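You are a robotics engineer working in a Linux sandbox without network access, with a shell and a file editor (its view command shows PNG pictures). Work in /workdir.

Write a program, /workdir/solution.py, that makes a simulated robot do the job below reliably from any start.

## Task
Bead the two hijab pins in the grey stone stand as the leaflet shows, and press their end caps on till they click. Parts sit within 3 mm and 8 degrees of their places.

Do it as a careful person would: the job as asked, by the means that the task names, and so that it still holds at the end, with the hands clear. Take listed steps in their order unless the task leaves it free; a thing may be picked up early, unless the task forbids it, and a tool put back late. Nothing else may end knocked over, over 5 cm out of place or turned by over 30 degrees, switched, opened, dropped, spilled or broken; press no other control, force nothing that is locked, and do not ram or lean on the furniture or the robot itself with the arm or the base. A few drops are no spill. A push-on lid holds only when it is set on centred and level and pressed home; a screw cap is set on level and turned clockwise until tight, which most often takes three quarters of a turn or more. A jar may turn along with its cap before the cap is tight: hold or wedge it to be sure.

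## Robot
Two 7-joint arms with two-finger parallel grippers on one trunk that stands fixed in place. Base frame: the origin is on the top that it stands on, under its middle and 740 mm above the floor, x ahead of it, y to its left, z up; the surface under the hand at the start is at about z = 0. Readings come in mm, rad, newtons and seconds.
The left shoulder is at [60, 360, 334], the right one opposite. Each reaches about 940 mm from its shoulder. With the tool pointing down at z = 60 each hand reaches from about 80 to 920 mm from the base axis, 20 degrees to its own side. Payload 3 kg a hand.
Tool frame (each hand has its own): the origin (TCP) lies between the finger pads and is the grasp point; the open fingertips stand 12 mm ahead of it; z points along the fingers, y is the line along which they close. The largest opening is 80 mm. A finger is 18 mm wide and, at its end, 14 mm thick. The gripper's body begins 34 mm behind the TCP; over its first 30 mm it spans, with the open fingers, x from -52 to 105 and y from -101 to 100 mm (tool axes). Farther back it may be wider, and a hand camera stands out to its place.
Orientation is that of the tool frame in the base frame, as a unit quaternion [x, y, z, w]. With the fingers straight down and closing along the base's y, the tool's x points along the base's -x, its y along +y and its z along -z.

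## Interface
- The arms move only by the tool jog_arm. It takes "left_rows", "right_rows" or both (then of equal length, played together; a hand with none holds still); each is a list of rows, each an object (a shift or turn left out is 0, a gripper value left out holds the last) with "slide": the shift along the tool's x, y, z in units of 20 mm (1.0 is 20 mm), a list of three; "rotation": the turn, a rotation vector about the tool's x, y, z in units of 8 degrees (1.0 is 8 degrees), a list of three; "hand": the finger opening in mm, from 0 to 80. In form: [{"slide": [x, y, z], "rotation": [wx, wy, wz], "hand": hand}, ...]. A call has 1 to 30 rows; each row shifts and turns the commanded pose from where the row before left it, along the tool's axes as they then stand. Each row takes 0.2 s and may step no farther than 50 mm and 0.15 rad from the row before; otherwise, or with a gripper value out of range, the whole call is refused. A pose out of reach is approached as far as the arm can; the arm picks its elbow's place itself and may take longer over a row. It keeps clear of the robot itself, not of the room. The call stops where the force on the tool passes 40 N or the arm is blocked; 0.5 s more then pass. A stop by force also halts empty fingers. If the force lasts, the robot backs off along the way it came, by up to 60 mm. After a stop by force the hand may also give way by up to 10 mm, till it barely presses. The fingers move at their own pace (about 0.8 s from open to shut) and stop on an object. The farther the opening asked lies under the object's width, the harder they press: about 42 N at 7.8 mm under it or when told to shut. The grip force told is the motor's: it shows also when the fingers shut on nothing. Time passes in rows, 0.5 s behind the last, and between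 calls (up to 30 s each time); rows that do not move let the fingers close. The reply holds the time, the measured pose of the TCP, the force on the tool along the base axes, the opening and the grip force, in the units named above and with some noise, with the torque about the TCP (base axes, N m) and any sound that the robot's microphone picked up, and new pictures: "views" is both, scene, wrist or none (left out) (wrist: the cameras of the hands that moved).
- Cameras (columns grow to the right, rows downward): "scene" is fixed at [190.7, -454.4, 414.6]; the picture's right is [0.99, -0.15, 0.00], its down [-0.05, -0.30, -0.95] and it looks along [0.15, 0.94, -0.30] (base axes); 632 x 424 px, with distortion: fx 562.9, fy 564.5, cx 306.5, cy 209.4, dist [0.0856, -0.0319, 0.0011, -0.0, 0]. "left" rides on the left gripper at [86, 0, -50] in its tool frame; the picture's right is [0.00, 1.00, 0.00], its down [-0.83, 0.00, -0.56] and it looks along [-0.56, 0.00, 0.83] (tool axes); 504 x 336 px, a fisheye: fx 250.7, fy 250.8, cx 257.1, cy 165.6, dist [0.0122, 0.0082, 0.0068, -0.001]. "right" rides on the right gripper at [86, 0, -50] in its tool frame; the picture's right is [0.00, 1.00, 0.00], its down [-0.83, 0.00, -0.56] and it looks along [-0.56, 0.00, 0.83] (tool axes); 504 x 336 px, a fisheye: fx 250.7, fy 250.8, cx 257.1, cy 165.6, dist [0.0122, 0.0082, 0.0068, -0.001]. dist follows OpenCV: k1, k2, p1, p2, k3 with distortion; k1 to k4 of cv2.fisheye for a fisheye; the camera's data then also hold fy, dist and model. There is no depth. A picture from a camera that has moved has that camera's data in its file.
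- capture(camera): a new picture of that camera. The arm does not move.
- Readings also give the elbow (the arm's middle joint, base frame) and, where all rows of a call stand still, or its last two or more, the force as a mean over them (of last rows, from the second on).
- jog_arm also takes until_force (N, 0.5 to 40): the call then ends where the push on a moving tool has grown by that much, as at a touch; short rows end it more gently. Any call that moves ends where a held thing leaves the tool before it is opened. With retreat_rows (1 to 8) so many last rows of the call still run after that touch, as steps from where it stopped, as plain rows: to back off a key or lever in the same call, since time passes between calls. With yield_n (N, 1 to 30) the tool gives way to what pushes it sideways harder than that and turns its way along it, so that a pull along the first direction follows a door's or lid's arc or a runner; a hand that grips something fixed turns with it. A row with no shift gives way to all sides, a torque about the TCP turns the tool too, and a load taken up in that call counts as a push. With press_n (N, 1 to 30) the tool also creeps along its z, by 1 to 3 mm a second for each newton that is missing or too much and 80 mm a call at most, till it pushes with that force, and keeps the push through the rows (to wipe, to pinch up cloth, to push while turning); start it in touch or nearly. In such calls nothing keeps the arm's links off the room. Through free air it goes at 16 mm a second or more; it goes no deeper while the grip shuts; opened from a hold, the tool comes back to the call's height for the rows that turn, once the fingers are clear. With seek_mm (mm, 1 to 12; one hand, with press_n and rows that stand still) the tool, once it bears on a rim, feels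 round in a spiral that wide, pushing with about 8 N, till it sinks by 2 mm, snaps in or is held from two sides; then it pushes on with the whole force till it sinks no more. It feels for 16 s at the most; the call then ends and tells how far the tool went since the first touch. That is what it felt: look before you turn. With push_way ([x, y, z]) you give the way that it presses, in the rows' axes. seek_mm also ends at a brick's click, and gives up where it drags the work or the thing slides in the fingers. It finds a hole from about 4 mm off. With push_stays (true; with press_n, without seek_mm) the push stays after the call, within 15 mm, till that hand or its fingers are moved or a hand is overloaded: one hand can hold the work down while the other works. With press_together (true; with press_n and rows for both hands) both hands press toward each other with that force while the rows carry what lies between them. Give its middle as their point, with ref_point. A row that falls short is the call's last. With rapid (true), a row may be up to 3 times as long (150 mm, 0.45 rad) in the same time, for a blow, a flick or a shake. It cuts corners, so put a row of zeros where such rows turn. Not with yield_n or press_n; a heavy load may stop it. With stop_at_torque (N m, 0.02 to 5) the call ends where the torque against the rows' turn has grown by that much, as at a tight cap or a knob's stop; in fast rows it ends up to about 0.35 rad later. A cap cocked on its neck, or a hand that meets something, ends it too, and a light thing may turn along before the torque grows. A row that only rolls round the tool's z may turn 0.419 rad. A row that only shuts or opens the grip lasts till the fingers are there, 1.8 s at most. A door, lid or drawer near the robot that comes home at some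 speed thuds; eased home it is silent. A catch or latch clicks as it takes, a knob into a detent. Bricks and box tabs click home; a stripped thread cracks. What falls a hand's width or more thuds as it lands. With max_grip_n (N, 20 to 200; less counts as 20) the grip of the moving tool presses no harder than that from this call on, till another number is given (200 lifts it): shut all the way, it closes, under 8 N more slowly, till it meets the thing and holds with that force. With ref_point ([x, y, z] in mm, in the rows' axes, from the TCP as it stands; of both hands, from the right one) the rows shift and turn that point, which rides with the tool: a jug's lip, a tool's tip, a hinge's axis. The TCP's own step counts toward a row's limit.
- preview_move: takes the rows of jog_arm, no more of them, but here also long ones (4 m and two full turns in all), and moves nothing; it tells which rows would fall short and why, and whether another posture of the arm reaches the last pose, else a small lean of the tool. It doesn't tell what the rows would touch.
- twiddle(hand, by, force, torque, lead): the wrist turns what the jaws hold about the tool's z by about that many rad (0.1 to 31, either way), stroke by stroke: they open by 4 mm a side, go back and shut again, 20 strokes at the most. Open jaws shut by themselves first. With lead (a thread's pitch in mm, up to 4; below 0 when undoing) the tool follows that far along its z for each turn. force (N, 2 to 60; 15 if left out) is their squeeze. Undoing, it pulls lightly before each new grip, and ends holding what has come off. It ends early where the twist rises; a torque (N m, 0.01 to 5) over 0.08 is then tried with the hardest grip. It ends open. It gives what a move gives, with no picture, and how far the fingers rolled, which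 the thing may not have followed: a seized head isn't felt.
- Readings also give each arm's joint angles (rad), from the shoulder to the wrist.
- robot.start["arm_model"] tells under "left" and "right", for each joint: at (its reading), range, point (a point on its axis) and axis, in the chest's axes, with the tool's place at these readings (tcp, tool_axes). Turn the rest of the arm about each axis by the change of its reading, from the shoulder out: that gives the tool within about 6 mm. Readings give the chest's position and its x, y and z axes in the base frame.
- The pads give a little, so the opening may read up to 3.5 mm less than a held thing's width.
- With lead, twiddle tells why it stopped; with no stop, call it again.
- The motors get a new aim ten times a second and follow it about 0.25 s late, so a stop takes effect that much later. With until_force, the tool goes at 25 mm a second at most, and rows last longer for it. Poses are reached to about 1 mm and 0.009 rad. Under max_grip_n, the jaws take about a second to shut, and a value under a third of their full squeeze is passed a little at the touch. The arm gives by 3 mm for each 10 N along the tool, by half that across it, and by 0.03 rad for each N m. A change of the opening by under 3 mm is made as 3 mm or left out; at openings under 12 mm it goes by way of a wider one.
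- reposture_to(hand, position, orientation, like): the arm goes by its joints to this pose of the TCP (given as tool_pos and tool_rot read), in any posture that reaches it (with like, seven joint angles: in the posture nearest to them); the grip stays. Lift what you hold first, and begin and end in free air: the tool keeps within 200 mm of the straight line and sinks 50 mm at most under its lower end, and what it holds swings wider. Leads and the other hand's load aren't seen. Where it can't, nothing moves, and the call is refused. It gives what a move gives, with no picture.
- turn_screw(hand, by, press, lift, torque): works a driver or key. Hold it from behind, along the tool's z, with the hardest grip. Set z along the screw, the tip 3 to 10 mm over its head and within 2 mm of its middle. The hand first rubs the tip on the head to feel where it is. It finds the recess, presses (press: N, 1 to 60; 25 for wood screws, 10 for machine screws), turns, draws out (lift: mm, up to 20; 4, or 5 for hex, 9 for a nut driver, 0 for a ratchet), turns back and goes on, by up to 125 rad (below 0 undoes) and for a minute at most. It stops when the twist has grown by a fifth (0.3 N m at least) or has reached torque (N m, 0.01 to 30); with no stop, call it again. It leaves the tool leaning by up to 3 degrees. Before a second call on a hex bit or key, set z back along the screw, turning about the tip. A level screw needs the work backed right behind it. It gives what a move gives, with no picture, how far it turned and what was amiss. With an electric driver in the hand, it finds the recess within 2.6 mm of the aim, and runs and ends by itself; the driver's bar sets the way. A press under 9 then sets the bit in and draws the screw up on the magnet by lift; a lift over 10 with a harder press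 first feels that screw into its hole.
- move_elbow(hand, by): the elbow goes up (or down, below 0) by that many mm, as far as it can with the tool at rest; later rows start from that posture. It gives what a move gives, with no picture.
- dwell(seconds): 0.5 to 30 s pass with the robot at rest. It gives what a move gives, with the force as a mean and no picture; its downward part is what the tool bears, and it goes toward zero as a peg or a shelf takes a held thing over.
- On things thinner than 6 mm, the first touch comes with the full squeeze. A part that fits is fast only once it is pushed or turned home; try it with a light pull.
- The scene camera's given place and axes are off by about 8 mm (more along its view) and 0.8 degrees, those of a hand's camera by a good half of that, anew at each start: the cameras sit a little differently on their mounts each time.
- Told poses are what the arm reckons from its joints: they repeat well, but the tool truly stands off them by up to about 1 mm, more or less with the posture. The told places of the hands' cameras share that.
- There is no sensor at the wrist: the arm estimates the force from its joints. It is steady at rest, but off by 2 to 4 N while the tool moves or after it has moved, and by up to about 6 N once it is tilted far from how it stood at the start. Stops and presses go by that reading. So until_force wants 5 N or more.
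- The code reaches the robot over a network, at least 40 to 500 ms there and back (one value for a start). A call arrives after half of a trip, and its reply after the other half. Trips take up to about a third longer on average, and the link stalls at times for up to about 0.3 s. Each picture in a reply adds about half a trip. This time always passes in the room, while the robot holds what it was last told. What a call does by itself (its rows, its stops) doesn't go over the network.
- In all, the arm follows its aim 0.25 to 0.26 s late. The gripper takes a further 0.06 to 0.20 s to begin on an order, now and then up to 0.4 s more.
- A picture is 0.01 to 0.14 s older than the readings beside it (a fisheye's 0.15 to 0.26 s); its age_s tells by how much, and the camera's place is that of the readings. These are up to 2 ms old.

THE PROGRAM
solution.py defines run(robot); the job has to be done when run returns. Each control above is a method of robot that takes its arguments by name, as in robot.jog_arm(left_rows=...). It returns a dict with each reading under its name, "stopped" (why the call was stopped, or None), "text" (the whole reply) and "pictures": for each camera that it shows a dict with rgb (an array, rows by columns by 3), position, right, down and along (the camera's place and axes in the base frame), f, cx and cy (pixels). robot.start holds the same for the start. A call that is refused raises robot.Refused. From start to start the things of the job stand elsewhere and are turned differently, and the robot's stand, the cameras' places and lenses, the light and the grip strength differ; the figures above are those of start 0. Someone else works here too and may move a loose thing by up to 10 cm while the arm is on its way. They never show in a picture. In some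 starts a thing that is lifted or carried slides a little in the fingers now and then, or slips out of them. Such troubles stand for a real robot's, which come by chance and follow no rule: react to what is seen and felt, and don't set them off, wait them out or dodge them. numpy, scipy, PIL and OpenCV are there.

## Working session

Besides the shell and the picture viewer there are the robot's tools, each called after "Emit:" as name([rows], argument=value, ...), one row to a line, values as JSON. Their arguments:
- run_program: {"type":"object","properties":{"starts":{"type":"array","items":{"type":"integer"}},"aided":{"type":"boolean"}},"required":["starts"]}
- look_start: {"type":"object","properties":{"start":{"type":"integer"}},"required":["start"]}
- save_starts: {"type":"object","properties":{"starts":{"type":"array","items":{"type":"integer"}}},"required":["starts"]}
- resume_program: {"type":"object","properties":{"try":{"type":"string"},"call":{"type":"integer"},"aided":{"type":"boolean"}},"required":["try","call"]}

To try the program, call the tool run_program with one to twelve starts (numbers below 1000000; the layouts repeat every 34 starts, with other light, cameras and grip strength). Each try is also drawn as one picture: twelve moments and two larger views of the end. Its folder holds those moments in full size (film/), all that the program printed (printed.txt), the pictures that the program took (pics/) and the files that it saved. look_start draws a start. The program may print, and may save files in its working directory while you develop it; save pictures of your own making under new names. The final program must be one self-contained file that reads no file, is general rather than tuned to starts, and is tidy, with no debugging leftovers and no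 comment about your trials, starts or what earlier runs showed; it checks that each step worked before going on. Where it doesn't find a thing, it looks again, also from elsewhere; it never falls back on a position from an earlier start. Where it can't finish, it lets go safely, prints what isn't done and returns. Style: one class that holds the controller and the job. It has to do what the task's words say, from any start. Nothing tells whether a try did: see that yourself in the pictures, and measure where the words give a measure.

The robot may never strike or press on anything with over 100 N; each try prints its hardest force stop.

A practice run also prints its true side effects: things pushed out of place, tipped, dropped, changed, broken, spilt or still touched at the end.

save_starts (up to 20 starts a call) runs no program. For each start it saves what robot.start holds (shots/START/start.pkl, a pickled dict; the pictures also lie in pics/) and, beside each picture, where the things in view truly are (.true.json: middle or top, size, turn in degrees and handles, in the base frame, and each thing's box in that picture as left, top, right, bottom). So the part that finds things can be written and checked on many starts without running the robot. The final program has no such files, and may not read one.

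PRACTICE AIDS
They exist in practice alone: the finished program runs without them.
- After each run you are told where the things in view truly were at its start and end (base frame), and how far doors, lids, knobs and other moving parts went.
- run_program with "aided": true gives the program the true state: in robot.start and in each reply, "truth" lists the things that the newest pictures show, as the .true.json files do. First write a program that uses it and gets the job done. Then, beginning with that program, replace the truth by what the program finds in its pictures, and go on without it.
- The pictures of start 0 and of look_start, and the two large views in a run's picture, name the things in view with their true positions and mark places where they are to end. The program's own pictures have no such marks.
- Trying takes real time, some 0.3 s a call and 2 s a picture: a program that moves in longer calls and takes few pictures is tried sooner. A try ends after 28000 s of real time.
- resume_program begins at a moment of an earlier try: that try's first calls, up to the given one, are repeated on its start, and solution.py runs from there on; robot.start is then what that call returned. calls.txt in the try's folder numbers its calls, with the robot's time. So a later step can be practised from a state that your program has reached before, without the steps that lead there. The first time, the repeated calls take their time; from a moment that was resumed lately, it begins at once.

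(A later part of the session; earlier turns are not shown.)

Emit:
run_program(starts=[1,2,5,12,20,29], aided=true)

```text
start 1: the program ran to its end; ended at 155 s after 117 calls; force stops 0; side effects: none; picture: runs/031_start1/film.png
truly, at the start (base frame, mm): pin stand middle [269.0, 246.0, 26.0], turned -44.0 degrees; hijab pin middle [260.0, 94.0, 55.0], turned -106.0 degrees; bead middle [476.0, 132.0, 10.0], turned 148.0 degrees; bead middle [410.0, 35.0, 5.0], turned -61.0 degrees; bead middle [517.0, 171.0, 5.0], turned -91.0 degrees; bead middle [351.0, 354.0, 5.0], turned -161.0 degrees; hijab pin middle [307.0, 81.0, 50.0], turned -106.0 degrees; bead middle [387.0, 206.0, 10.0], turned 41.0 degrees; bead middle [475.0, 386.0, 5.0], turned -154.0 degrees; bead middle [467.0, 30.0, 5.0], turned -5.0 degrees; end cap middle [341.0, 436.0, 7.0], turned -93.0 degrees; end cap middle [400.0, 451.0, 7.0], turned 136.0 degrees; leaflet middle [639.0, 299.0, 133.0], turned -90.0 degrees; long divider middle [494.0, -195.0, 35.0], turned -90.0 degrees; rolled hijab middle [387.0, -50.0, 46.0], turned -115.0 degrees; long divider middle [459.0, -195.0, 35.0], turned -90.0 degrees
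truly, at the end (base frame, mm): pin stand middle [269.0, 246.0, 26.0], turned -44.0 degrees; hijab pin middle [253.0, 164.0, 6.0], turned 93.0 degrees; bead middle [476.0, 132.0, 10.0], turned 148.0 degrees; bead middle [410.0, 35.0, 5.0], turned -61.0 degrees; bead middle [517.0, 171.0, 5.0], turned -91.0 degrees; bead middle [351.0, 354.0, 5.0], turned -161.0 degrees; hijab pin middle [286.0, 6.0, 6.0], turned 150.0 degrees; bead middle [387.0, 206.0, 10.0], turned 41.0 degrees; bead middle [475.0, 386.0, 5.0], turned -154.0 degrees; bead middle [467.0, 30.0, 5.0], turned -5.0 degrees; end cap middle [341.0, 436.0, 7.0], turned -93.0 degrees; end cap middle [400.0, 451.0, 7.0], turned 136.0 degrees; rolled hijab middle [307.0, -130.0, 46.0], turned -23.0 degrees; rolled hijab middle [387.0, -130.0, 46.0], turned 44.0 degrees; rolled hijab middle [227.0, -130.0, 46.0], turned -90.0 degrees; rolled hijab middle [307.0, -50.0, 46.0], turned 178.0 degrees
Not done: gold pin (gold pin), silver pin (silver pin), green bead (gold pin), blue bead (silver pin), white bead (gold pin), pink bead (silver pin), red bead (gold pin), black bead (silver pin), white bead (gold pin), gold cap (gold pin), silver cap (silver pin)
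cpu 16

start 2: the program ran to its end; ended at 184 s after 128 calls; force stops 0; side effects: none; picture: runs/031_start2/film.png
truly, at the start (base frame, mm): pin stand middle [238.0, 266.0, 26.0], turned -78.0 degrees; hijab pin middle [254.0, 131.0, 55.0], turned -65.0 degrees; bead middle [418.0, 401.0, 5.0], turned -48.0 degrees; bead middle [509.0, 310.0, 10.0], turned -152.0 degrees; bead middle [527.0, 382.0, 10.0], turned 157.0 degrees; bead middle [512.0, 484.0, 5.0], turned -56.0 degrees; hijab pin middle [298.0, 151.0, 50.0], turned -65.0 degrees; bead middle [312.0, 382.0, 5.0], turned 172.0 degrees; bead middle [388.0, 513.0, 5.0], turned -61.0 degrees; bead middle [392.0, 276.0, 5.0], turned -172.0 degrees; end cap middle [343.0, 341.0, 7.0], turned -74.0 degrees; end cap middle [330.0, 468.0, 7.0], turned -103.0 degrees; rolled hijab middle [437.0, 0.0, 46.0], turned -115.0 degrees; leaflet middle [677.0, 251.0, 133.0], turned -85.0 degrees; rolled hijab middle [437.0, -80.0, 46.0], turned 44.0 degrees; rolled hijab middle [357.0, 0.0, 46.0], turned 178.0 degrees
truly, at the end (base frame, mm): pin stand middle [238.0, 266.0, 26.0], turned -78.0 degrees; hijab pin middle [356.0, 31.0, 6.0], turned 118.0 degrees; bead middle [419.0, 401.0, 5.0], turned -50.0 degrees; bead middle [509.0, 310.0, 10.0], turned -152.0 degrees; bead middle [527.0, 382.0, 10.0], turned 157.0 degrees; bead middle [512.0, 484.0, 5.0], turned -56.0 degrees; hijab pin middle [390.0, 412.0, 6.0], turned 156.0 degrees; bead middle [312.0, 382.0, 5.0], turned 172.0 degrees; bead middle [388.0, 513.0, 5.0], turned -61.0 degrees; bead middle [392.0, 276.0, 5.0], turned -172.0 degrees; end cap middle [343.0, 341.0, 7.0], turned -74.0 degrees; end cap middle [330.0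, 468.0, 7.0], turned -103.0 degrees; rolled hijab middle [357.0, -80.0, 46.0], turned -23.0 degrees; rolled hijab middle [277.0, -80.0, 46.0], turned -90.0 degrees; rolled hijab middle [437.0, -80.0, 46.0], turned 44.0 degrees; bamboo organiser middle [336.0, -270.0, 32.0], turned -90.0 degrees
Not done: gold pin (gold pin), silver pin (silver pin), green bead (gold pin), blue bead (silver pin), white bead (gold pin), pink bead (silver pin), red bead (gold pin), black bead (silver pin), white bead (gold pin), gold cap (gold pin), silver cap (silver pin)
cpu 16

start 5: the program ran to its end; ended at 175 s after 126 calls; force stops 0; side effects: none; picture: runs/031_start5/film.png
truly, at the start (base frame, mm): pin stand middle [262.0, 346.0, 26.0], turned 167.0 degrees; hijab pin middle [318.0, 160.0, 55.0], turned -80.0 degrees; bead middle [540.0, 454.0, 5.0], turned -34.0 degrees; bead middle [381.0, 318.0, 5.0], turned 6.0 degrees; bead middle [343.0, 98.0, 5.0], turned -22.0 degrees; bead middle [481.0, 277.0, 10.0], turned 178.0 degrees; hijab pin middle [365.0, 168.0, 50.0], turned -80.0 degrees; bead middle [241.0, 145.0, 5.0], turned 113.0 degrees; bead middle [262.0, 242.0, 5.0], turned -102.0 degrees; bead middle [522.0, 136.0, 5.0], turned 92.0 degrees; end cap middle [205.0, 484.0, 7.0], turned -17.0 degrees; end cap middle [389.0, 239.0, 7.0], turned 65.0 degrees; rolled hijab middle [437.0, 0.0, 46.0], turned -115.0 degrees; rolled hijab middle [437.0, -80.0, 46.0], turned 44.0 degrees; rolled hijab middle [357.0, 0.0, 46.0], turned 178.0 degrees; long divider middle [544.0, -145.0, 35.0], turned -90.0 degrees
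truly, at the end (base frame, mm): pin stand middle [262.0, 346.0, 26.0], turned 167.0 degrees; hijab pin middle [323.0, 248.0, 6.0], turned 178.0 degrees; bead middle [540.0, 454.0, 5.0], turned -34.0 degrees; bead middle [381.0, 318.0, 5.0], turned 6.0 degrees; bead middle [343.0, 98.0, 5.0], turned -22.0 degrees; bead middle [481.0, 277.0, 10.0], turned 178.0 degrees; hijab pin middle [445.0, 343.0, 11.0], turned -109.0 degrees; bead middle [241.0, 145.0, 5.0], turned 113.0 degrees; bead middle [262.0, 242.0, 5.0], turned -102.0 degrees; bead middle [522.0, 136.0, 5.0], turned 92.0 degrees; end cap middle [205.0, 484.0, 7.0], turned -17.0 degrees; end cap middle [389.0, 239.0, 7.0], turned 65.0 degrees; rolled hijab middle [357.0, -80.0, 46.0], turned -23.0 degrees; rolled hijab middle [277.0, -80.0, 46.0], turned -90.0 degrees; rolled hijab middle [437.0, -80.0, 46.0], turned 44.0 degrees; bamboo organiser middle [336.0, -270.0, 32.0], turned -90.0 degrees
Not done: gold pin (gold pin), silver pin (silver pin), green bead (gold pin), blue bead (silver pin), white bead (gold pin), pink bead (silver pin), red bead (gold pin), black bead (silver pin), white bead (gold pin), gold cap (gold pin), silver cap (silver pin)
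cpu 16

start 12: the program ran to its end; ended at 200 s after 150 calls; force stops 0; side effects: none; picture: runs/031_start12/film.png
truly, at the start (base frame, mm): pin stand middle [267.0, 425.0, 26.0], turned 33.0 degrees; hijab pin middle [333.0, 308.0, 55.0], turned -85.0 degrees; bead middle [491.0, 448.0, 10.0], turned 102.0 degrees; bead middle [408.0, 165.0, 5.0], turned -47.0 degrees; bead middle [487.0, 199.0, 5.0], turned -172.0 degrees; bead middle [474.0, 263.0, 10.0], turned 74.0 degrees; hijab pin middle [380.0, 312.0, 50.0], turned -85.0 degrees; bead middle [442.0, 440.0, 10.0], turned 106.0 degrees; bead middle [525.0, 422.0, 10.0], turned -31.0 degrees; bead middle [526.0, 529.0, 5.0], turned 141.0 degrees; end cap middle [463.0, 546.0, 7.0], turned -143.0 degrees; end cap middle [390.0, 562.0, 7.0], turned -121.0 degrees; rolled hijab middle [437.0, 50.0, 46.0], turned -115.0 degrees; long divider middle [544.0, -95.0, 35.0], turned -90.0 degrees; rolled hijab middle [437.0, -30.0, 46.0], turned 44.0 degrees; long divider middle [509.0, -95.0, 35.0], turned -90.0 degrees
truly, at the end (base frame, mm): pin stand middle [267.0, 425.0, 26.0], turned 33.0 degrees; hijab pin middle [228.0, 469.0, 6.0], turned -42.0 degrees; bead middle [491.0, 448.0, 10.0], turned 102.0 degrees; bead middle [408.0, 165.0, 5.0], turned -47.0 degrees; bead middle [487.0, 199.0, 5.0], turned -172.0 degrees; bead middle [474.0, 263.0, 10.0], turned 74.0 degrees; hijab pin middle [331.0, 381.0, 6.0], turned 54.0 degrees; bead middle [442.0, 440.0, 10.0], turned 106.0 degrees; bead middle [525.0, 422.0, 10.0], turned -31.0 degrees; bead middle [526.0, 529.0, 5.0], turned 141.0 degrees; end cap middle [463.0, 546.0, 7.0], turned -143.0 degrees; end cap middle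 [390.0, 562.0, 7.0], turned -121.0 degrees; bamboo organiser middle [336.0, -220.0, 32.0], turned -90.0 degrees; rolled hijab middle [357.0, -30.0, 46.0], turned -23.0 degrees; rolled hijab middle [277.0, -30.0, 46.0], turned -90.0 degrees; rolled hijab middle [437.0, -30.0, 46.0], turned 44.0 degrees
Not done: gold pin (gold pin), silver pin (silver pin), green bead (gold pin), blue bead (silver pin), white bead (gold pin), pink bead (silver pin), red bead (gold pin), black bead (silver pin), white bead (gold pin), gold cap (gold pin), silver cap (silver pin)
cpu 19

start 20: the program ran to its end; ended at 161 s after 126 calls; force stops 0; side effects: none; picture: runs/031_start20/film.png
truly, at the start (base frame, mm): pin stand middle [280.0, 381.0, 26.0], turned -101.0 degrees; hijab pin middle [285.0, 146.0, 55.0], turned -66.0 degrees; bead middle [409.0, 425.0, 10.0], turned -169.0 degrees; bead middle [477.0, 382.0, 10.0], turned -12.0 degrees; bead middle [428.0, 163.0, 5.0], turned 86.0 degrees; bead middle [502.0, 122.0, 5.0], turned -120.0 degrees; hijab pin middle [329.0, 165.0, 50.0], turned -66.0 degrees; bead middle [350.0, 391.0, 5.0], turned -175.0 degrees; bead middle [491.0, 178.0, 5.0], turned 64.0 degrees; bead middle [358.0, 293.0, 5.0], turned -116.0 degrees; end cap middle [370.0, 536.0, 7.0], turned 146.0 degrees; end cap middle [509.0, 515.0, 7.0], turned 8.0 degrees; rolled hijab middle [437.0, 0.0, 46.0], turned -115.0 degrees; rolled hijab middle [437.0, -80.0, 46.0], turned 44.0 degrees; rolled hijab middle [357.0, 0.0, 46.0], turned 178.0 degrees; long divider middle [509.0, -145.0, 35.0], turned -90.0 degrees
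truly, at the end (base frame, mm): pin stand middle [280.0, 381.0, 26.0], turned -101.0 degrees; hijab pin middle [354.0, 82.0, 6.0], turned -106.0 degrees; bead middle [409.0, 425.0, 10.0], turned -169.0 degrees; bead middle [477.0, 382.0, 10.0], turned -12.0 degrees; bead middle [428.0, 163.0, 5.0], turned 86.0 degrees; bead middle [502.0, 122.0, 5.0], turned -120.0 degrees; hijab pin middle [270.0, 274.0, 6.0], turned 1.0 degrees; bead middle [350.0, 391.0, 5.0], turned -175.0 degrees; bead middle [491.0, 178.0, 5.0], turned 64.0 degrees; bead middle [358.0, 293.0, 5.0], turned -116.0 degrees; end cap middle [370.0, 536.0, 7.0], turned 146.0 degrees; end cap middle [509.0, 515.0, 7.0], turned 8.0 degrees; rolled hijab middle [357.0, -80.0, 46.0], turned -23.0 degrees; rolled hijab middle [277.0, -80.0, 46.0], turned -90.0 degrees; rolled hijab middle [437.0, -80.0, 46.0], turned 44.0 degrees; bamboo organiser middle [336.0, -270.0, 32.0], turned -90.0 degrees
Not done: gold pin (gold pin), silver pin (silver pin), green bead (gold pin), blue bead (silver pin), white bead (gold pin), pink bead (silver pin), red bead (gold pin), black bead (silver pin), white bead (gold pin), gold cap (gold pin), silver cap (silver pin)
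cpu 16

start 29: the program ran to its end; ended at 157 s after 122 calls; force stops 0; side effects: none; picture: runs/031_start29/film.png
truly, at the start (base frame, mm): pin stand middle [345.0, 380.0, 26.0], turned 118.0 degrees; hijab pin middle [242.0, 200.0, 55.0], turned -93.0 degrees; bead middle [562.0, 247.0, 5.0], turned 27.0 degrees; bead middle [372.0, 117.0, 5.0], turned 107.0 degrees; bead middle [472.0, 426.0, 5.0], turned 8.0 degrees; bead middle [504.0, 126.0, 10.0], turned 80.0 degrees; hijab pin middle [290.0, 198.0, 50.0], turned -93.0 degrees; bead middle [439.0, 299.0, 10.0], turned -91.0 degrees; bead middle [459.0, 61.0, 5.0], turned -12.0 degrees; bead middle [522.0, 412.0, 5.0], turned 85.0 degrees; end cap middle [210.0, 323.0, 7.0], turned -45.0 degrees; end cap middle [507.0, 467.0, 7.0], turned -79.0 degrees; bead board middle [478.0, 220.0, 3.0], turned -94.0 degrees; wooden block middle [266.0, 199.0, 25.0], turned -3.0 degrees; rolled hijab middle [437.0, -50.0, 46.0], turned -115.0 degrees; leaflet middle [690.0, 245.0, 133.0], turned -92.0 degrees
truly, at the end (base frame, mm): pin stand middle [345.0, 380.0, 26.0], turned 118.0 degrees; hijab pin middle [306.0, 285.0, 6.0], turned 7.0 degrees; bead middle [562.0, 247.0, 5.0], turned 27.0 degrees; bead middle [372.0, 117.0, 5.0], turned 107.0 degrees; bead middle [472.0, 426.0, 5.0], turned 8.0 degrees; bead middle [504.0, 126.0, 10.0], turned 80.0 degrees; hijab pin middle [354.0, 241.0, 6.0], turned -45.0 degrees; bead middle [439.0, 299.0, 10.0], turned -91.0 degrees; bead middle [459.0, 61.0, 5.0], turned -12.0 degrees; bead middle [522.0, 412.0, 5.0], turned 85.0 degrees; end cap middle [210.0, 323.0, 7.0], turned -45.0 degrees; end cap middle [507.0, 467.0, 7.0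], turned -79.0 degrees; rolled hijab middle [357.0, -130.0, 46.0], turned -23.0 degrees; rolled hijab middle [277.0, -130.0, 46.0], turned -90.0 degrees; rolled hijab middle [437.0, -130.0, 46.0], turned 44.0 degrees; rolled hijab middle [357.0, -50.0, 46.0], turned 178.0 degrees
Not done: gold pin (gold pin), silver pin (silver pin), green bead (gold pin), blue bead (silver pin), white bead (gold pin), pink bead (silver pin), red bead (gold pin), black bead (silver pin), white bead (gold pin), gold cap (gold pin), silver cap (silver pin)
cpu 15
```

```bash
cd /workdir; ls; wc -l src/*; cat dev/mk.sh; cat src/a_head.py src/b_see.py
```

```text
__pycache__
dev
out
pics
runs
shots
solution.py
src
start0
tools
  151 src/a_head.py
  326 src/b_see.py
  203 src/c_plan.py
  191 src/d_move.py
  240 src/e_know.py
  436 src/f_job.py
 1547 total
cd /workdir; cat src/*.py > out/final.py; if [ "$1" = final ]; then cp out/final.py solution.py; else cat out/final.py dev/hook.py > solution.py; echo "$1" >> solution.py; fi; python3 -m py_compile solution.py && wc -l solution.py
"""Bead two hijab pins in the stone stand and press their end caps on.

Lengths are in mm and in the base frame. A hand's stance is a heading (the bearing
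from the fingers to its camera) and a tilt (camera side raised), both in degrees.
"""
from itertools import product
from types import SimpleNamespace

import cv2
import numpy as np
from scipy.ndimage import gaussian_filter1d, maximum_filter
from scipy.optimize import least_squares, linear_sum_assignment
from scipy.spatial.distance import cdist
from scipy.spatial.transform import Rotation

# The leaflet's steps: both pins, the beads layer by layer, both caps.
STEPS = [("pin", "gold", "gold"), ("pin", "silver", "silver"),
         ("bead", "green", "gold"), ("bead", "blue", "silver"),
         ("bead", "white", "gold"), ("bead", "pink", "silver"),
         ("bead", "red", "gold"), ("bead", "black", "silver"),
         ("bead", "white", "gold"),
         ("cap", "gold", "gold"), ("cap", "silver", "silver")]

# Sizes. A profile lists (radius, height) about a part's middle.
PIN_LENGTH = {"gold": 104.0, "silver": 94.0}
PIN_BELOW_COLLAR, COLLAR_HEIGHT, PIN_RADIUS = 47.0, 9.0, 1.4
HEIGHT = {"bead": 10.0, "cap": 14.0}
PROFILE = {"bead": np.array([(4.4, 5), (6, 4.6), (6.9, 3.2), (7.2, 1),
                             (7.2, -1), (6.9, -3.2), (6, -4.6), (4.4, -5)]),
           "cap": np.array([(0, 7), (2.3, 6.55), (4.2, 5.25), (5.5, 3.3), (6, 1), (6.3, -3), (6.2, -6.3), (5.2, -7.2)])}
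BORE_RADIUS = 2.1
# What a fit gains or loses for each rad that it leans: a bore hardly shows from the side, a dome fits any way.
HANDICAP = {"bead": 0.038, "cap": -0.016}
GRIP = {"pin": (1.0, 4.3), "bead": (11.5, 16.5), "cap": (8.5, 13.0)}
STAND = dict(size=(110, 55, 52), pitch=56, ring=11, hue=(0.04, 0.01))
BLOCK = dict(size=(100, 60, 50), pitch=48, ring=10, hue=(0.36, 0.56))
BOARD = dict(size=(220, 115, 5), ring=0)
ROLL_RADIUS, ROLL_HEIGHT, ROLL_PITCH = 24.0, 92.0, 80.0
LEAFLET_WIDTH, LEAFLET_DEPTH, LEAFLET_SLOPE = 420.0, 193.0, 65.0
WALL_GAP = 19.0

# Colours are brightness, red minus green and yellow minus blue; a hue is the last two over the first.
OPPONENT = np.array([[1 / 3, 1 / 3, 1 / 3], [1.2, -1.2, 0], [0.6, 0.6, -1.2]])
TABLE_RGB, TABLE_HUE = (1.15, 1.0, 0.87), (0.18, 0.24)
# How each part looks: log brightness against its surroundings, hue, unevenness.
LOOKS = {"green": (-0.32, -0.60, 0.11, 0.11), "white": (0.53, 0.08, 0.12, 0.07), "red": (-0.27, 1.12, 0.55, 0.10),
         "blue": (-0.19, -0.19, -0.71, 0.09), "pink": (0.29, 0.50, 0.18, 0.09), "black": (-0.77, 0.10, 0.10, 0.13),
         "gold": (-0.35, 0.51, 1.06, 0.34), "silver": (-0.02, 0.11, 0.14, 0.32)}

# The arms. The left one mirrors the right one, and the wrists are never bent back past straight.
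# Links and hand are spheres (x, y, z, radius).
HANDS = ("left", "right")
SHOULDER = {"left": np.array([60, 360, 334.0]), "right": np.array([60, -360, 334.0])}
SIGN = {"left": np.array([-1, 1, -1, 1, -1, 1, -1]), "right": np.ones(7)}
LOW = np.array([-2.862, -1.728, -2.862, 0.105, -2.862, 0.1, -3.648])
HIGH = np.array([2.862, 1.728, 2.862, 3.037, 2.862, 3.124, 2.077])
UPPER_ARM, FOREARM, WRIST = np.array([82.5, 0, 316]), np.array([-82.5, 0, 384]), np.array([-88, 0, 207.0])
LINKS = [
    np.r_[np.linspace((0, 0, -334, 76), (0, 0, -190, 58), 5), np.linspace((0, 0, -150, 57), (0, 0, -40, 57), 3),
          [(-50, 0, -300, 80), (-80, 0, -300, 70)]],
    np.r_[np.linspace((0, -72, 0, 58), (0, 72, 0, 58), 4), [(0, -35, -60, 57)]],
    np.r_[np.linspace((0, 0, 80, 60), (0, 0, 230, 58), 4), [(40, 25, 275, 58)],
          np.linspace((82.5, -55, 316, 57), (82.5, 55, 316, 57), 3)],
    np.r_[[(-40, -25, 45, 58)], np.linspace((-82.5, 0, 100, 58), (-82.5, 0, 170, 58), 3)],
    np.r_[np.linspace((0, 35, -175, 45), (0, 78, -110, 32), 3), [(0, 88, -65, 32), (0, 88, -30, 38)],
          np.linspace((0, -5, 0, 48), (0, 82, 0, 48), 4)],
    np.r_[[(-45, 0, 0, 46)], np.linspace((-88, 0, -40, 44), (-88, 0, 65, 46), 4)]]
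PALM = np.array(
    [(0, y, z, 25) for y in np.linspace(-79, 79, 7) for z in (-58, -88)]
    + [(x, y, -38, 5) for x in (-18, 18) for y in np.linspace(-97, 97, 11)]
    + [(-48, y, z, 5) for y in (-15, 15) for z in (-48, -82)]
    + [(x, y, z, 0) for x, z in ((106, -41), (116, -58), (116, -86)) for y in (-16, 16)]
    + [(-32, 0, -63, 21), (40, 0, -72, 20), (68, 0, -68, 20), (91, 0, -69, 23), (0, 0, -130, 47), (0, 0, -162, 47)]
    + [(0, y, -138, 26) for y in (-72, -45, 45, 72)])
FINGER = np.array([(x, y, 12, 0) for x in (-9, 9) for y in (0, 7, 14)]
                  + [(x, 7, z, 7) for x in (-3, 3) for z in (4, -4)] + [(0, 14, -14, 13), (0, 15, -27, 14)])
# The robot will not bring an arm into these spheres round its mast and its two bases.
KEEP_OUT = np.array([(-45, 0, z, 92 if z < 150 else 72) for z in range(0, 800, 50)]
                    + [(60, y, z, 101 if z < 150 else 75) for y in (-360, 360) for z in (60, 85, 115, 140, 200, 240, 280)])
PARK = {"left": ((330, 385, 520), 185, 20), "right": ((330, -170, 360), 215, 25)}
# Where the hands look over the table from: (x, y, z) and heading, the cameras facing down.
LOOKOUTS = {"left": [((290, 400, 240), 195), ((440, 410, 230), 215), ((550, 370, 240), 165),
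                     ((540, 170, 240), 190), ((390, 190, 230), 135), ((230, 170, 230), 150)],
            "right": [((300, 40, 230), 215), ((470, 30, 230), 265), ((450, 220, 230), 200), ((260, 230, 230), 255)]}
# The offsets, ahead and sideways, at which a hole is felt for.
SPIRAL = np.array([(0, 0), (1, 0), (-1, 0), (0, 1), (0, -1), (0.9, 0.9), (-0.9, -0.9), (0.9, -0.9), (-0.9, 0.9),
                   (2, 0), (-2, 0), (0, 0), (1.9, 0.9), (-1.9, -0.9), (1.9, -0.9), (-1.9, 0.9), (3, 0), (-3, 0)])
ESCAPES = np.array([(0, 0, 190), (110, 0, 110), (0, -110, 110.0)])
CAMERA_POS, CAMERA_AXIS = np.array([86, 0, -50.0]), np.array([-0.56, 0, 0.83])
OPEN, WIDE = 24.0, 78.0
UP = np.array([0, 0, 1.0])


def unit(v):
    return v / (np.linalg.norm(v, axis=-1, keepdims=True) + 1e-9)


def flat(v):
    return v * np.array([1, 1, 0])


def circle(n):
    angle = np.arange(n) * 2 * np.pi / n
    return np.stack([np.cos(angle), np.sin(angle)], -1)


def turn(axis, angle):
    """Rotation matrices about y or z, for any array of angles in rad."""
    i, j = (2, 0) if axis == "y" else (0, 1)
    out = np.tile(np.eye(3), np.shape(angle) + (1, 1))
    out[..., i, i] = out[..., j, j] = np.cos(angle)
    out[..., j, i], out[..., i, j] = np.sin(angle), -np.sin(angle)
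    return out


def stance(heading, tilt):
    return turn("z", np.radians(heading + 180)) @ turn("y", np.radians(tilt)) @ np.diag([-1.0, 1, -1])


def solid(centre, half, rot=np.eye(3), radius=0.0, weight=1.0):
    """A box whose upright edges are rounded outward by radius; weight scales distances to it."""
    return np.r_[centre, half, np.ravel(rot), radius, weight]


TABLE = solid((400, 0, -50), (2000, 2000, 50), weight=12)


class Setback(RuntimeError):
    """A step did not work out and has to be tried afresh."""


class Refusal(Setback):
    """The robot would not make a move."""


class PinBeader:
    """The two arms, what they have seen of the table, and the job."""

    def __init__(self, robot):
        self.robot, self.state = robot, robot.start
        self.mount = {hand: np.zeros(6) for hand in HANDS}
        self.gain = {hand: np.ones(3) for hand in HANDS}
        self.marks, self.barred, self.tuned = [], [], set()
        self.room = [TABLE, solid((500, 0, 0), (350, 2000, 130)), solid((0, 1045, 0), (2000, 500, 2000))]
        self.stand = self.block = self.board = self.held = None
        self.surveys, self.clicked = 0, False
        self.parts = [SimpleNamespace(name=f"{colour} {kind}", kind=kind, colour=colour, metal=metal, pos=None,
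                                      axis=UP, last_seen=None, views=[], box="block" if kind == "pin" else None, done=False)
                      for kind, colour, metal in STEPS]
        self.pins = {part.metal: part for part in self.parts if part.kind == "pin"}

    # ------------------------------------------------------------------ pictures

    def look(self, hand):
        """A picture from a hand at rest."""
        self.command("dwell", seconds=0.5)
        return self.view(hand, self.robot.capture(camera=hand)["pictures"][hand])

    def view(self, hand, picture):
        view = SimpleNamespace(
            hand=hand, pos=np.array(picture["position"], float),
            axes=np.array([picture["right"], picture["down"], picture["along"]], float),
            centre=np.array([picture["cx"], picture["cy"]]), focal=np.array([picture["f"], picture["fy"]]),
            lens=np.r_[picture["dist"][::-1], 1], rgb=cv2.GaussianBlur(picture["rgb"].astype(np.float32), (0, 0), 0.6))
        self.develop(view)
        return view

    def develop(self, view):
        view.img = (view.rgb * self.gain[view.hand] @ OPPONENT.T).astype(np.float32)

    def balance(self, views):
        """Take out each camera's brightness and colour cast, going by the table top."""
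        points = self.grid(0, 8)[22:64, 30:80]
        for hand in HANDS:
            table = [self.sample(v.rgb, self.project(v, points))[self.sees(v, points)] for v in views if v.hand == hand]
            self.gain[hand] = TABLE_RGB / np.median(np.concatenate(table), 0)
        for view in views:
            self.develop(view)

    def camera(self, view):
        """The camera's place and axes, corrected for how it sits on its mount."""
        mount = self.mount[view.hand]
        return view.pos + mount[:3] @ view.axes, cv2.Rodrigues(mount[3:])[0] @ view.axes

    def project(self, view, points):
        pos, axes = self.camera(view)
        local = (points - pos) @ axes.T
        r = np.hypot(local[..., 0], local[..., 1]) + 1e-9
        angle = np.arctan2(r, local[..., 2])
        return view.centre + view.focal * local[..., :2] * (angle * np.polyval(view.lens, angle ** 2) / r)[..., None]

    def sees(self, view, points, far=480):
        """Whether points are in the picture, near enough and not behind the fingers."""
        pixels = self.project(view, points)
        u, v = pixels[..., 0], pixels[..., 1]
        return ((u > 5) & (u < 498) & (v > 5) & (v < 232) & (np.linalg.norm(pixels - view.centre, axis=-1) < 262)
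                & (np.linalg.norm(points - view.pos, axis=-1) < far))

    @staticmethod
    def sample(image, pixels):
        grid = pixels.astype(np.float32).reshape(-1, pixels.shape[-2], 2)
        values = cv2.remap(image, grid, None, cv2.INTER_LINEAR, borderMode=cv2.BORDER_REPLICATE)
        return values.reshape(pixels.shape[:-1] + image.shape[2:])

    @staticmethod
    def contrast(a, b):
        return np.linalg.norm(a - b, axis=-1) / (a[..., 0] + b[..., 0] + 0.3)

    @staticmethod
    def hue(colour):
        return colour[..., 1:] / (colour[..., :1] + 0.02)

    @staticmethod
    def grid(z, step):
        x, y = np.meshgrid(np.arange(-20, 700, step), np.arange(-130, 740, step), indexing="ij")
        return np.dstack([x, y, np.full(x.shape, float(z))])

    def top_view(self, views, z):
        """A map of the level z: what stands at that height is sharp in it."""
        points = self.grid(z, 2)
        seen = np.array([self.sees(v, points, 560) for v in views])[..., None]
        layers = np.sort(np.where(seen, [self.sample(v.img, self.project(v, points)) for v in views], np.inf), 0)
        count = seen.sum(0, keepdims=True)
        middle = sum(np.take_along_axis(layers, np.maximum(count - k, 0) // 2, 0)[0] for k in (0, 1)) / 2
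        return points, np.where(count[0] > 0, middle, OPPONENT @ TABLE_RGB).astype(np.float32)

    # ------------------------------------------------------------------ calibration

    def sighting(self, view, point):
        """The ray on which a view shows a point, in the camera's own axes."""
        pos, axes = self.camera(view)
        return view, unit(axes @ (point - pos))

    def on_level(self, sighting, z):
        view, ray = sighting
        pos, axes = self.camera(view)
        ray = ray @ axes
        return pos + ray * (z - pos[2]) / ray[2]

    def calibrate(self):
        """Fit the cameras' mounts, and the marks' places, to all sightings of the marks."""
        seen = [(k, view, ray, mark.blur) for k, mark in enumerate(self.marks) for view, ray in mark.sightings]
        if not seen:
            return
        which, rays, blur = (np.array([s[i] for s in seen]) for i in (0, 2, 3))
        arm = np.array([HANDS.index(s[1].hand) for s in seen])
        pos, axes = np.array([s[1].pos for s in seen]), np.array([s[1].axes for s in seen])
        height, doubt = np.array([(mark.height, mark.doubt) for mark in self.marks]).T
        spread = np.array([4, 4, 8, 0.008, 0.008, 0.008])

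        def misfit(x):
            mounts, points = x[:12].reshape(2, 6) * spread, x[12:].reshape(-1, 3)
            local = np.einsum("nij,nj->ni", axes, points[which] - pos) - mounts[arm, :3]
            local = Rotation.from_rotvec(mounts[arm, 3:]).apply(local)
            reach = np.linalg.norm(local, axis=1, keepdims=True)
            off = (local - rays * reach) / np.hypot(0.25, blur[:, None] * reach / 250)
            return np.r_[x[:12], (points[:, 2] - height) / doubt, off.ravel()]

        start = np.concatenate([self.mount[hand] / spread for hand in HANDS] + [mark.pos for mark in self.marks])
        x = least_squares(misfit, start, loss="soft_l1", max_nfev=25).x
        self.mount = dict(zip(HANDS, x[:12].reshape(2, 6) * spread))
        for mark, point in zip(self.marks, x[12:].reshape(-1, 3)):
            mark.pos = point

    # ------------------------------------------------------------------ fitting outlines

    @staticmethod
    def search(score, start, span, rounds=8, count=240):
        """Maximise a score of many guesses at once by sampling ever closer round the best."""
        rng = np.random.default_rng(0)
        guesses = start + np.array(span) * rng.uniform(-1, 1, (4 * count, len(span)))
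        guesses[0] = start
        for _ in range(rounds):
            scores = score(guesses)
            elite = guesses[np.argsort(-scores)[:count // 12]]
            parents = elite[(rng.random(count) ** 2 * len(elite)).astype(int)]
            guesses = np.r_[elite, parents + 0.6 * elite.std(0) * rng.normal(size=parents.shape)]
        return elite[0], float(scores.max())

    @staticmethod
    def fan(axis, count):
        """Evenly spread directions square to an axis."""
        a = unit(np.cross(axis, (0.31, 0.57, 0.76)))
        ring = circle(count)
        return a[..., None, :] * ring[:, :1] + np.cross(axis, a)[..., None, :] * ring[:, 1:]

    def edges(self, view, points, normals, strict=False):
        """How clearly the picture changes across each point of an outline; strict discounts glints that cross it."""
        pixels = self.project(view, points)
        step = unit(self.project(view, points + 0.3 * normals) - pixels)
        across = self.contrast(self.sample(view.img, pixels + step), self.sample(view.img, pixels - step))
        if not strict:
            return np.sqrt(across)
        step = step[..., ::-1] * (1, -1)
        along = self.contrast(self.sample(view.img, pixels + step), self.sample(view.img, pixels - step))
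        return across ** 0.25 * np.maximum(across ** 2 - 3 * along ** 2, 0) / (across ** 2 + along ** 2 + 2e-4)

    def rim(self, view, centres, radius, axes=UP, strict=False):
        normals = self.fan(axes, 24)
        return self.edges(view, centres[:, None] + radius * normals, normals, strict).mean(1)

    def part_score(self, view, kind, centres, axes, between=None, strict=False):
        """How well a bead or cap shows at each pose; between is the line of fingers that hide its sides."""
        sight = unit(centres - self.camera(view)[0])
        normals = self.fan(sight, 32)
        along = np.einsum("hnk,hk->hn", normals, axes)[..., None]
        outward = normals - along * axes[:, None]
        width = np.linalg.norm(outward, axis=-1, keepdims=True)
        widest = PROFILE[kind][np.argmax(width * PROFILE[kind][:, 0] + along * PROFILE[kind][:, 1], -1)]
        outline = centres[:, None] + widest[..., 1:] * axes[:, None] + widest[..., :1] * unit(outward)
        weight = np.ones(outline.shape[:2]) if between is None else np.clip(4.5 - 5 * abs(normals @ between), 0, 1)
        score = (self.edges(view, outline, normals, strict) * weight).sum(1) / weight.sum(1)
        if kind == "bead":
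            facing = -(sight * axes).sum(1)
            mouth = centres + np.sign(facing)[:, None] * axes * HEIGHT[kind] / 2
            score += 0.5 * np.minimum(abs(facing) / 0.4, 1) * (self.rim(view, mouth, BORE_RADIUS, axes, strict) - 0.25)
        return score

    def box_score(self, view, box, poses):
        """How well a box's top edge, and its two rings if it has any, show at each (x, y, yaw)."""
        half, steps = np.array(box.size) / 2, np.linspace(-0.9, 0.9, 12)
        normals = np.repeat([(1, 0, 0), (-1, 0, 0), (0, 1, 0), (0, -1, 0)], len(steps), 0)
        outline = (normals + np.cross(UP, normals) * np.tile(steps, 4)[:, None]) * half
        rot = np.swapaxes(turn("z", poses[:, 2]), 1, 2)
        top = np.c_[poses[:, :2], np.full(len(poses), box.size[2])]
        points = top[:, None] + outline @ rot
        seen = self.sees(view, points, 560)
        score = (self.edges(view, points, normals @ rot) * seen).sum(1) / np.maximum(seen.sum(1), 12)
        for side in (-1, 1) if box.ring else ():
            centres = top + side * box.pitch / 2 * rot[:, 0]
            score += 0.5 * self.rim(view, centres, box.ring) * self.sees(view, centres, 560)
        return score

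    def colour(self, views, point, radius):
        """Brightness against the surroundings, hue and unevenness of a round patch."""
        found = []
        for view in views:
            ring = self.fan(unit(point - view.pos), 16)
            inner = self.sample(view.img, self.project(view, point + ring * np.array([0.8, 1])[:, None, None] * radius))
            inner = inner.reshape(-1, 3)
            outer = self.sample(view.img, self.project(view, point + ring * 13))
            middle = np.median(inner, 0)
            found.append([np.log((middle[0] + 0.02) / (np.median(outer[:, 0]) + 0.02)), *self.hue(middle),
                          inner[:, 0].std() / (middle[0] + 0.1)])
        return np.median(found, 0)

    # ------------------------------------------------------------------ finding things

    def discs(self, view, z, radius, step, on_table):
        """Round patches of a given size at the level z in one view, as (score, sighting)."""
        points = self.grid(z, step)
        top = self.sample(view.img, self.project(view, points))
        soft = cv2.GaussianBlur(top, (0, 0), 1.0)
        plain = np.clip(2 - np.linalg.norm(self.hue(soft) - TABLE_HUE, axis=-1) / 0.09, 0, 1).astype(np.float32)

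        def shifted(image, by):
            return cv2.warpAffine(image, np.array([[1, 0, -by[1] / step], [0, 1, -by[0] / step]]),
                                  image.shape[1::-1], borderMode=cv2.BORDER_REPLICATE)

        change, around = [], []
        for way in circle(12):
            outside = shifted(soft, way * (radius + 4))
            change.append(np.maximum(self.contrast(shifted(top, way * (radius - 2.5)), outside),
                                     0.7 * self.contrast(shifted(top, way * (radius - 5)), outside)))
            around.append(shifted(plain, way * (radius + 7)))
        score = np.sqrt(np.sort(change, 0)[1:6]).mean(0) * (np.sort(around, 0)[4:8].mean(0) if on_table else 1)
        score = cv2.GaussianBlur(score, (0, 0), 1.0)
        peaks = (score == maximum_filter(score, int(2 * radius / step) | 1)) & (score > 0.2) & self.sees(view, points)
        return [(s, self.sighting(view, point)) for s, point in zip(score[peaks], points[peaks])]

    def gather(self, hits, views, z, reach):
        """Marks where most of the views that cover a spot agree on a patch."""
        hits = sorted(hits, key=lambda hit: -hit[0])
        points = np.array([self.on_level(hit[1], z) for hit in hits]).reshape(-1, 3)
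        left, marks = np.ones(len(hits), bool), []
        for k, point in enumerate(points):
            if not left[k]:
                continue
            for _ in range(2):
                near = left & (np.linalg.norm(points - point, axis=1) <= reach)
                point = points[near].mean(0)
            left &= ~near
            sightings = list({id(hits[j][1][0]): hits[j][1] for j in np.nonzero(near)[0][::-1]}.values())
            if len(sightings) >= max(2, 0.45 * sum(self.sees(view, point) for view in views)):
                marks.append(SimpleNamespace(pos=point, height=z, doubt=2.5, blur=0.8, sightings=sightings))
        return marks

    @staticmethod
    def rectangle(points, feature, limit, size, allowed):
        """The (x, y, yaw) at which a feature rises most all round a rectangle; no edge counts over limit."""
        slope = np.array(np.gradient(cv2.GaussianBlur(feature.astype(np.float32), (0, 0), 1.0)))
        slope *= limit / np.maximum(np.hypot(*slope), limit)
        source = -(np.gradient(slope[0], axis=0) + np.gradient(slope[1], axis=1)).astype(np.float32)
        offsets = 2.0 * np.moveaxis(np.mgrid[-64:65, -64:65], 0, -1)
        best = (-np.inf,)
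        for yaw in np.radians(np.arange(0, 180, 2)):
            inside = (np.array(size[:2]) / 2 - abs(offsets @ turn("z", yaw)[:2, :2])).min(-1)
            fit = cv2.filter2D(source, -1, np.clip(inside / 2 + 0.5, 0, 1).astype(np.float32)) * allowed
            best = max(best, (fit.max(), *points.reshape(-1, 3)[fit.argmax(), :2], yaw))
        return np.array(best[1:])

    def fit_box(self, box, views, span):
        pose, score = self.search(lambda p: sum(self.box_score(v, box, p) for v in views) / len(views),
                                  np.r_[box.pos[:2], box.yaw], (span, span, span / 70))
        return np.r_[pose[:2], 0], pose[2], score

    def find_box(self, shape, views):
        """The stand, the block or the board; a ringed box's yaw points from its gold to its silver end."""
        box = SimpleNamespace(**shape, marks={}, aside=0 * UP)
        points, top = self.top_view(views, box.size[2])
        if box.ring:
            feature, limit = np.exp(-((self.hue(top) - box.hue) ** 2).sum(-1) / 0.03), 0.12
        else:
            feature, limit = np.log(top[..., 0] + 0.05), 0.015
        allowed = self.clearance(np.dstack([points, 0 * points[..., 0]])[:, :, None], self.room[1:]) > 10
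        x, y, box.yaw = self.rectangle(points, feature, limit, box.size, allowed)
        box.pos = np.array([x, y, 0])
        views = [v for v in views if self.sees(v, box.pos + box.size[2] * UP, 560)]
        if not views:
            return None
        box.pos, box.yaw, box.score = self.fit_box(box, views, 6)
        if box.ring:
            lift, radius = (0, 8.5) if shape is STAND else (6, 3.5)
            gold, silver = (self.yellowness(views, self.seat(box, metal) + lift * UP, radius) for metal in PIN_LENGTH)
            box.yaw += np.pi * (gold < silver)
        return box if box.score > (0.5 if box.ring else 0.15) else None

    @staticmethod
    def seat(box, metal):
        """The middle of a box's ring for the gold or the silver pin."""
        return box.pos + turn("z", box.yaw) @ (box.pitch / (-2 if metal == "gold" else 2), 0, box.size[2])

    def yellowness(self, views, point, radius):
        ring = point + radius * self.fan(UP, 16)
        return np.mean([np.median(self.hue(self.sample(v.img, self.project(v, ring)))[:, 1]) for v in views])

    def find_room(self, views):
        """The table, the wall on the left, the leaflets ahead and the other job's things on the right."""
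        points, top = self.top_view(views, 0)
        x, y, light = points[:, 0, 0], points[0, :, 1], np.log(top[..., 0] + 0.05)
        drop = gaussian_filter1d(np.median(np.gradient(light[(x > 130) & (x < 480)], axis=1), 0), 1.5)
        edge = y[np.argmin(np.where((y > 450) & (y < 725), drop, 0))]

        rise = np.clip(np.gradient(light, axis=0), 0, 0.15).astype(np.float32)
        ahead = x[(x > 440) & (x < 670)]
        best = (-1,)
        for slant in np.arange(-0.16, 0.16, 0.01):
            lines = np.dstack(np.broadcast_arrays(np.arange(len(y)), (ahead[:, None] - slant * (y - 300) - x[0]) / 2))
            fit = cv2.blur(self.sample(rise, lines), (int(LEAFLET_WIDTH / 2), 1), borderType=cv2.BORDER_CONSTANT)
            fit *= (y > edge - 400) & (y < edge - LEAFLET_WIDTH / 2 + 20)
            i, j = np.unravel_index(fit.argmax(), fit.shape)
            best = max(best, (fit.max(), ahead[i] - slant * (y[j] - 300), y[j], slant))
        foot = np.array([best[1], best[2], 0])
        face = turn("z", best[3]) @ turn("y", np.radians(90 - LEAFLET_SLOPE))
        self.room = [TABLE, solid((400, edge + WALL_GAP + 500, 0), (2000, 500, 2000)),
                     solid(foot + face @ (96, 0, 130), (100, LEAFLET_WIDTH / 2 + 8, 180), face),
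                     solid((foot[0] + LEAFLET_DEPTH + 500, 0, 0), (500, 2000, 2000))]

        hits = [hit for view in views for hit in self.discs(view, ROLL_HEIGHT, ROLL_RADIUS, 3.0, False)]
        rolls = []
        for mark in self.gather(hits, views, ROLL_HEIGHT, 8):
            near = [v for v in views if self.sees(v, mark.pos)] or views
            pos, score = self.search(lambda p: sum(self.rim(v, p, ROLL_RADIUS) for v in near) / len(near),
                                     mark.pos, (5, 5, 0), 5, 120)
            if pos[0] < foot[0] - 40 and pos[1] < edge - 400:
                rolls.append((pos[0], pos[1], score if len(near) > 2 else 0.8 * score))
        plain = [roll for roll in rolls if roll[2] > 0.31]
        if not plain:
            raise Setback("the rolled hijabs are not in sight")
        far, row, _ = np.max(plain, 0)
        near = min(roll[0] for roll in rolls if roll[2] > 0.31 or (roll[2] > 0.17 and abs(roll[1] - row) < 8))
        radius, height = ROLL_RADIUS + 3, ROLL_HEIGHT + 3
        self.room += [solid((at, row - 500, 0), (0, 500, height), radius=radius)
                      for at in np.linspace(near, far, round((far - near) / ROLL_PITCH) + 1)]
        self.room += [solid((far + 300, row - 510, 0), (300, 500, 70)),
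                      solid((foot[0] + 190, row - 510, 0), (200, 500, 270))]
```

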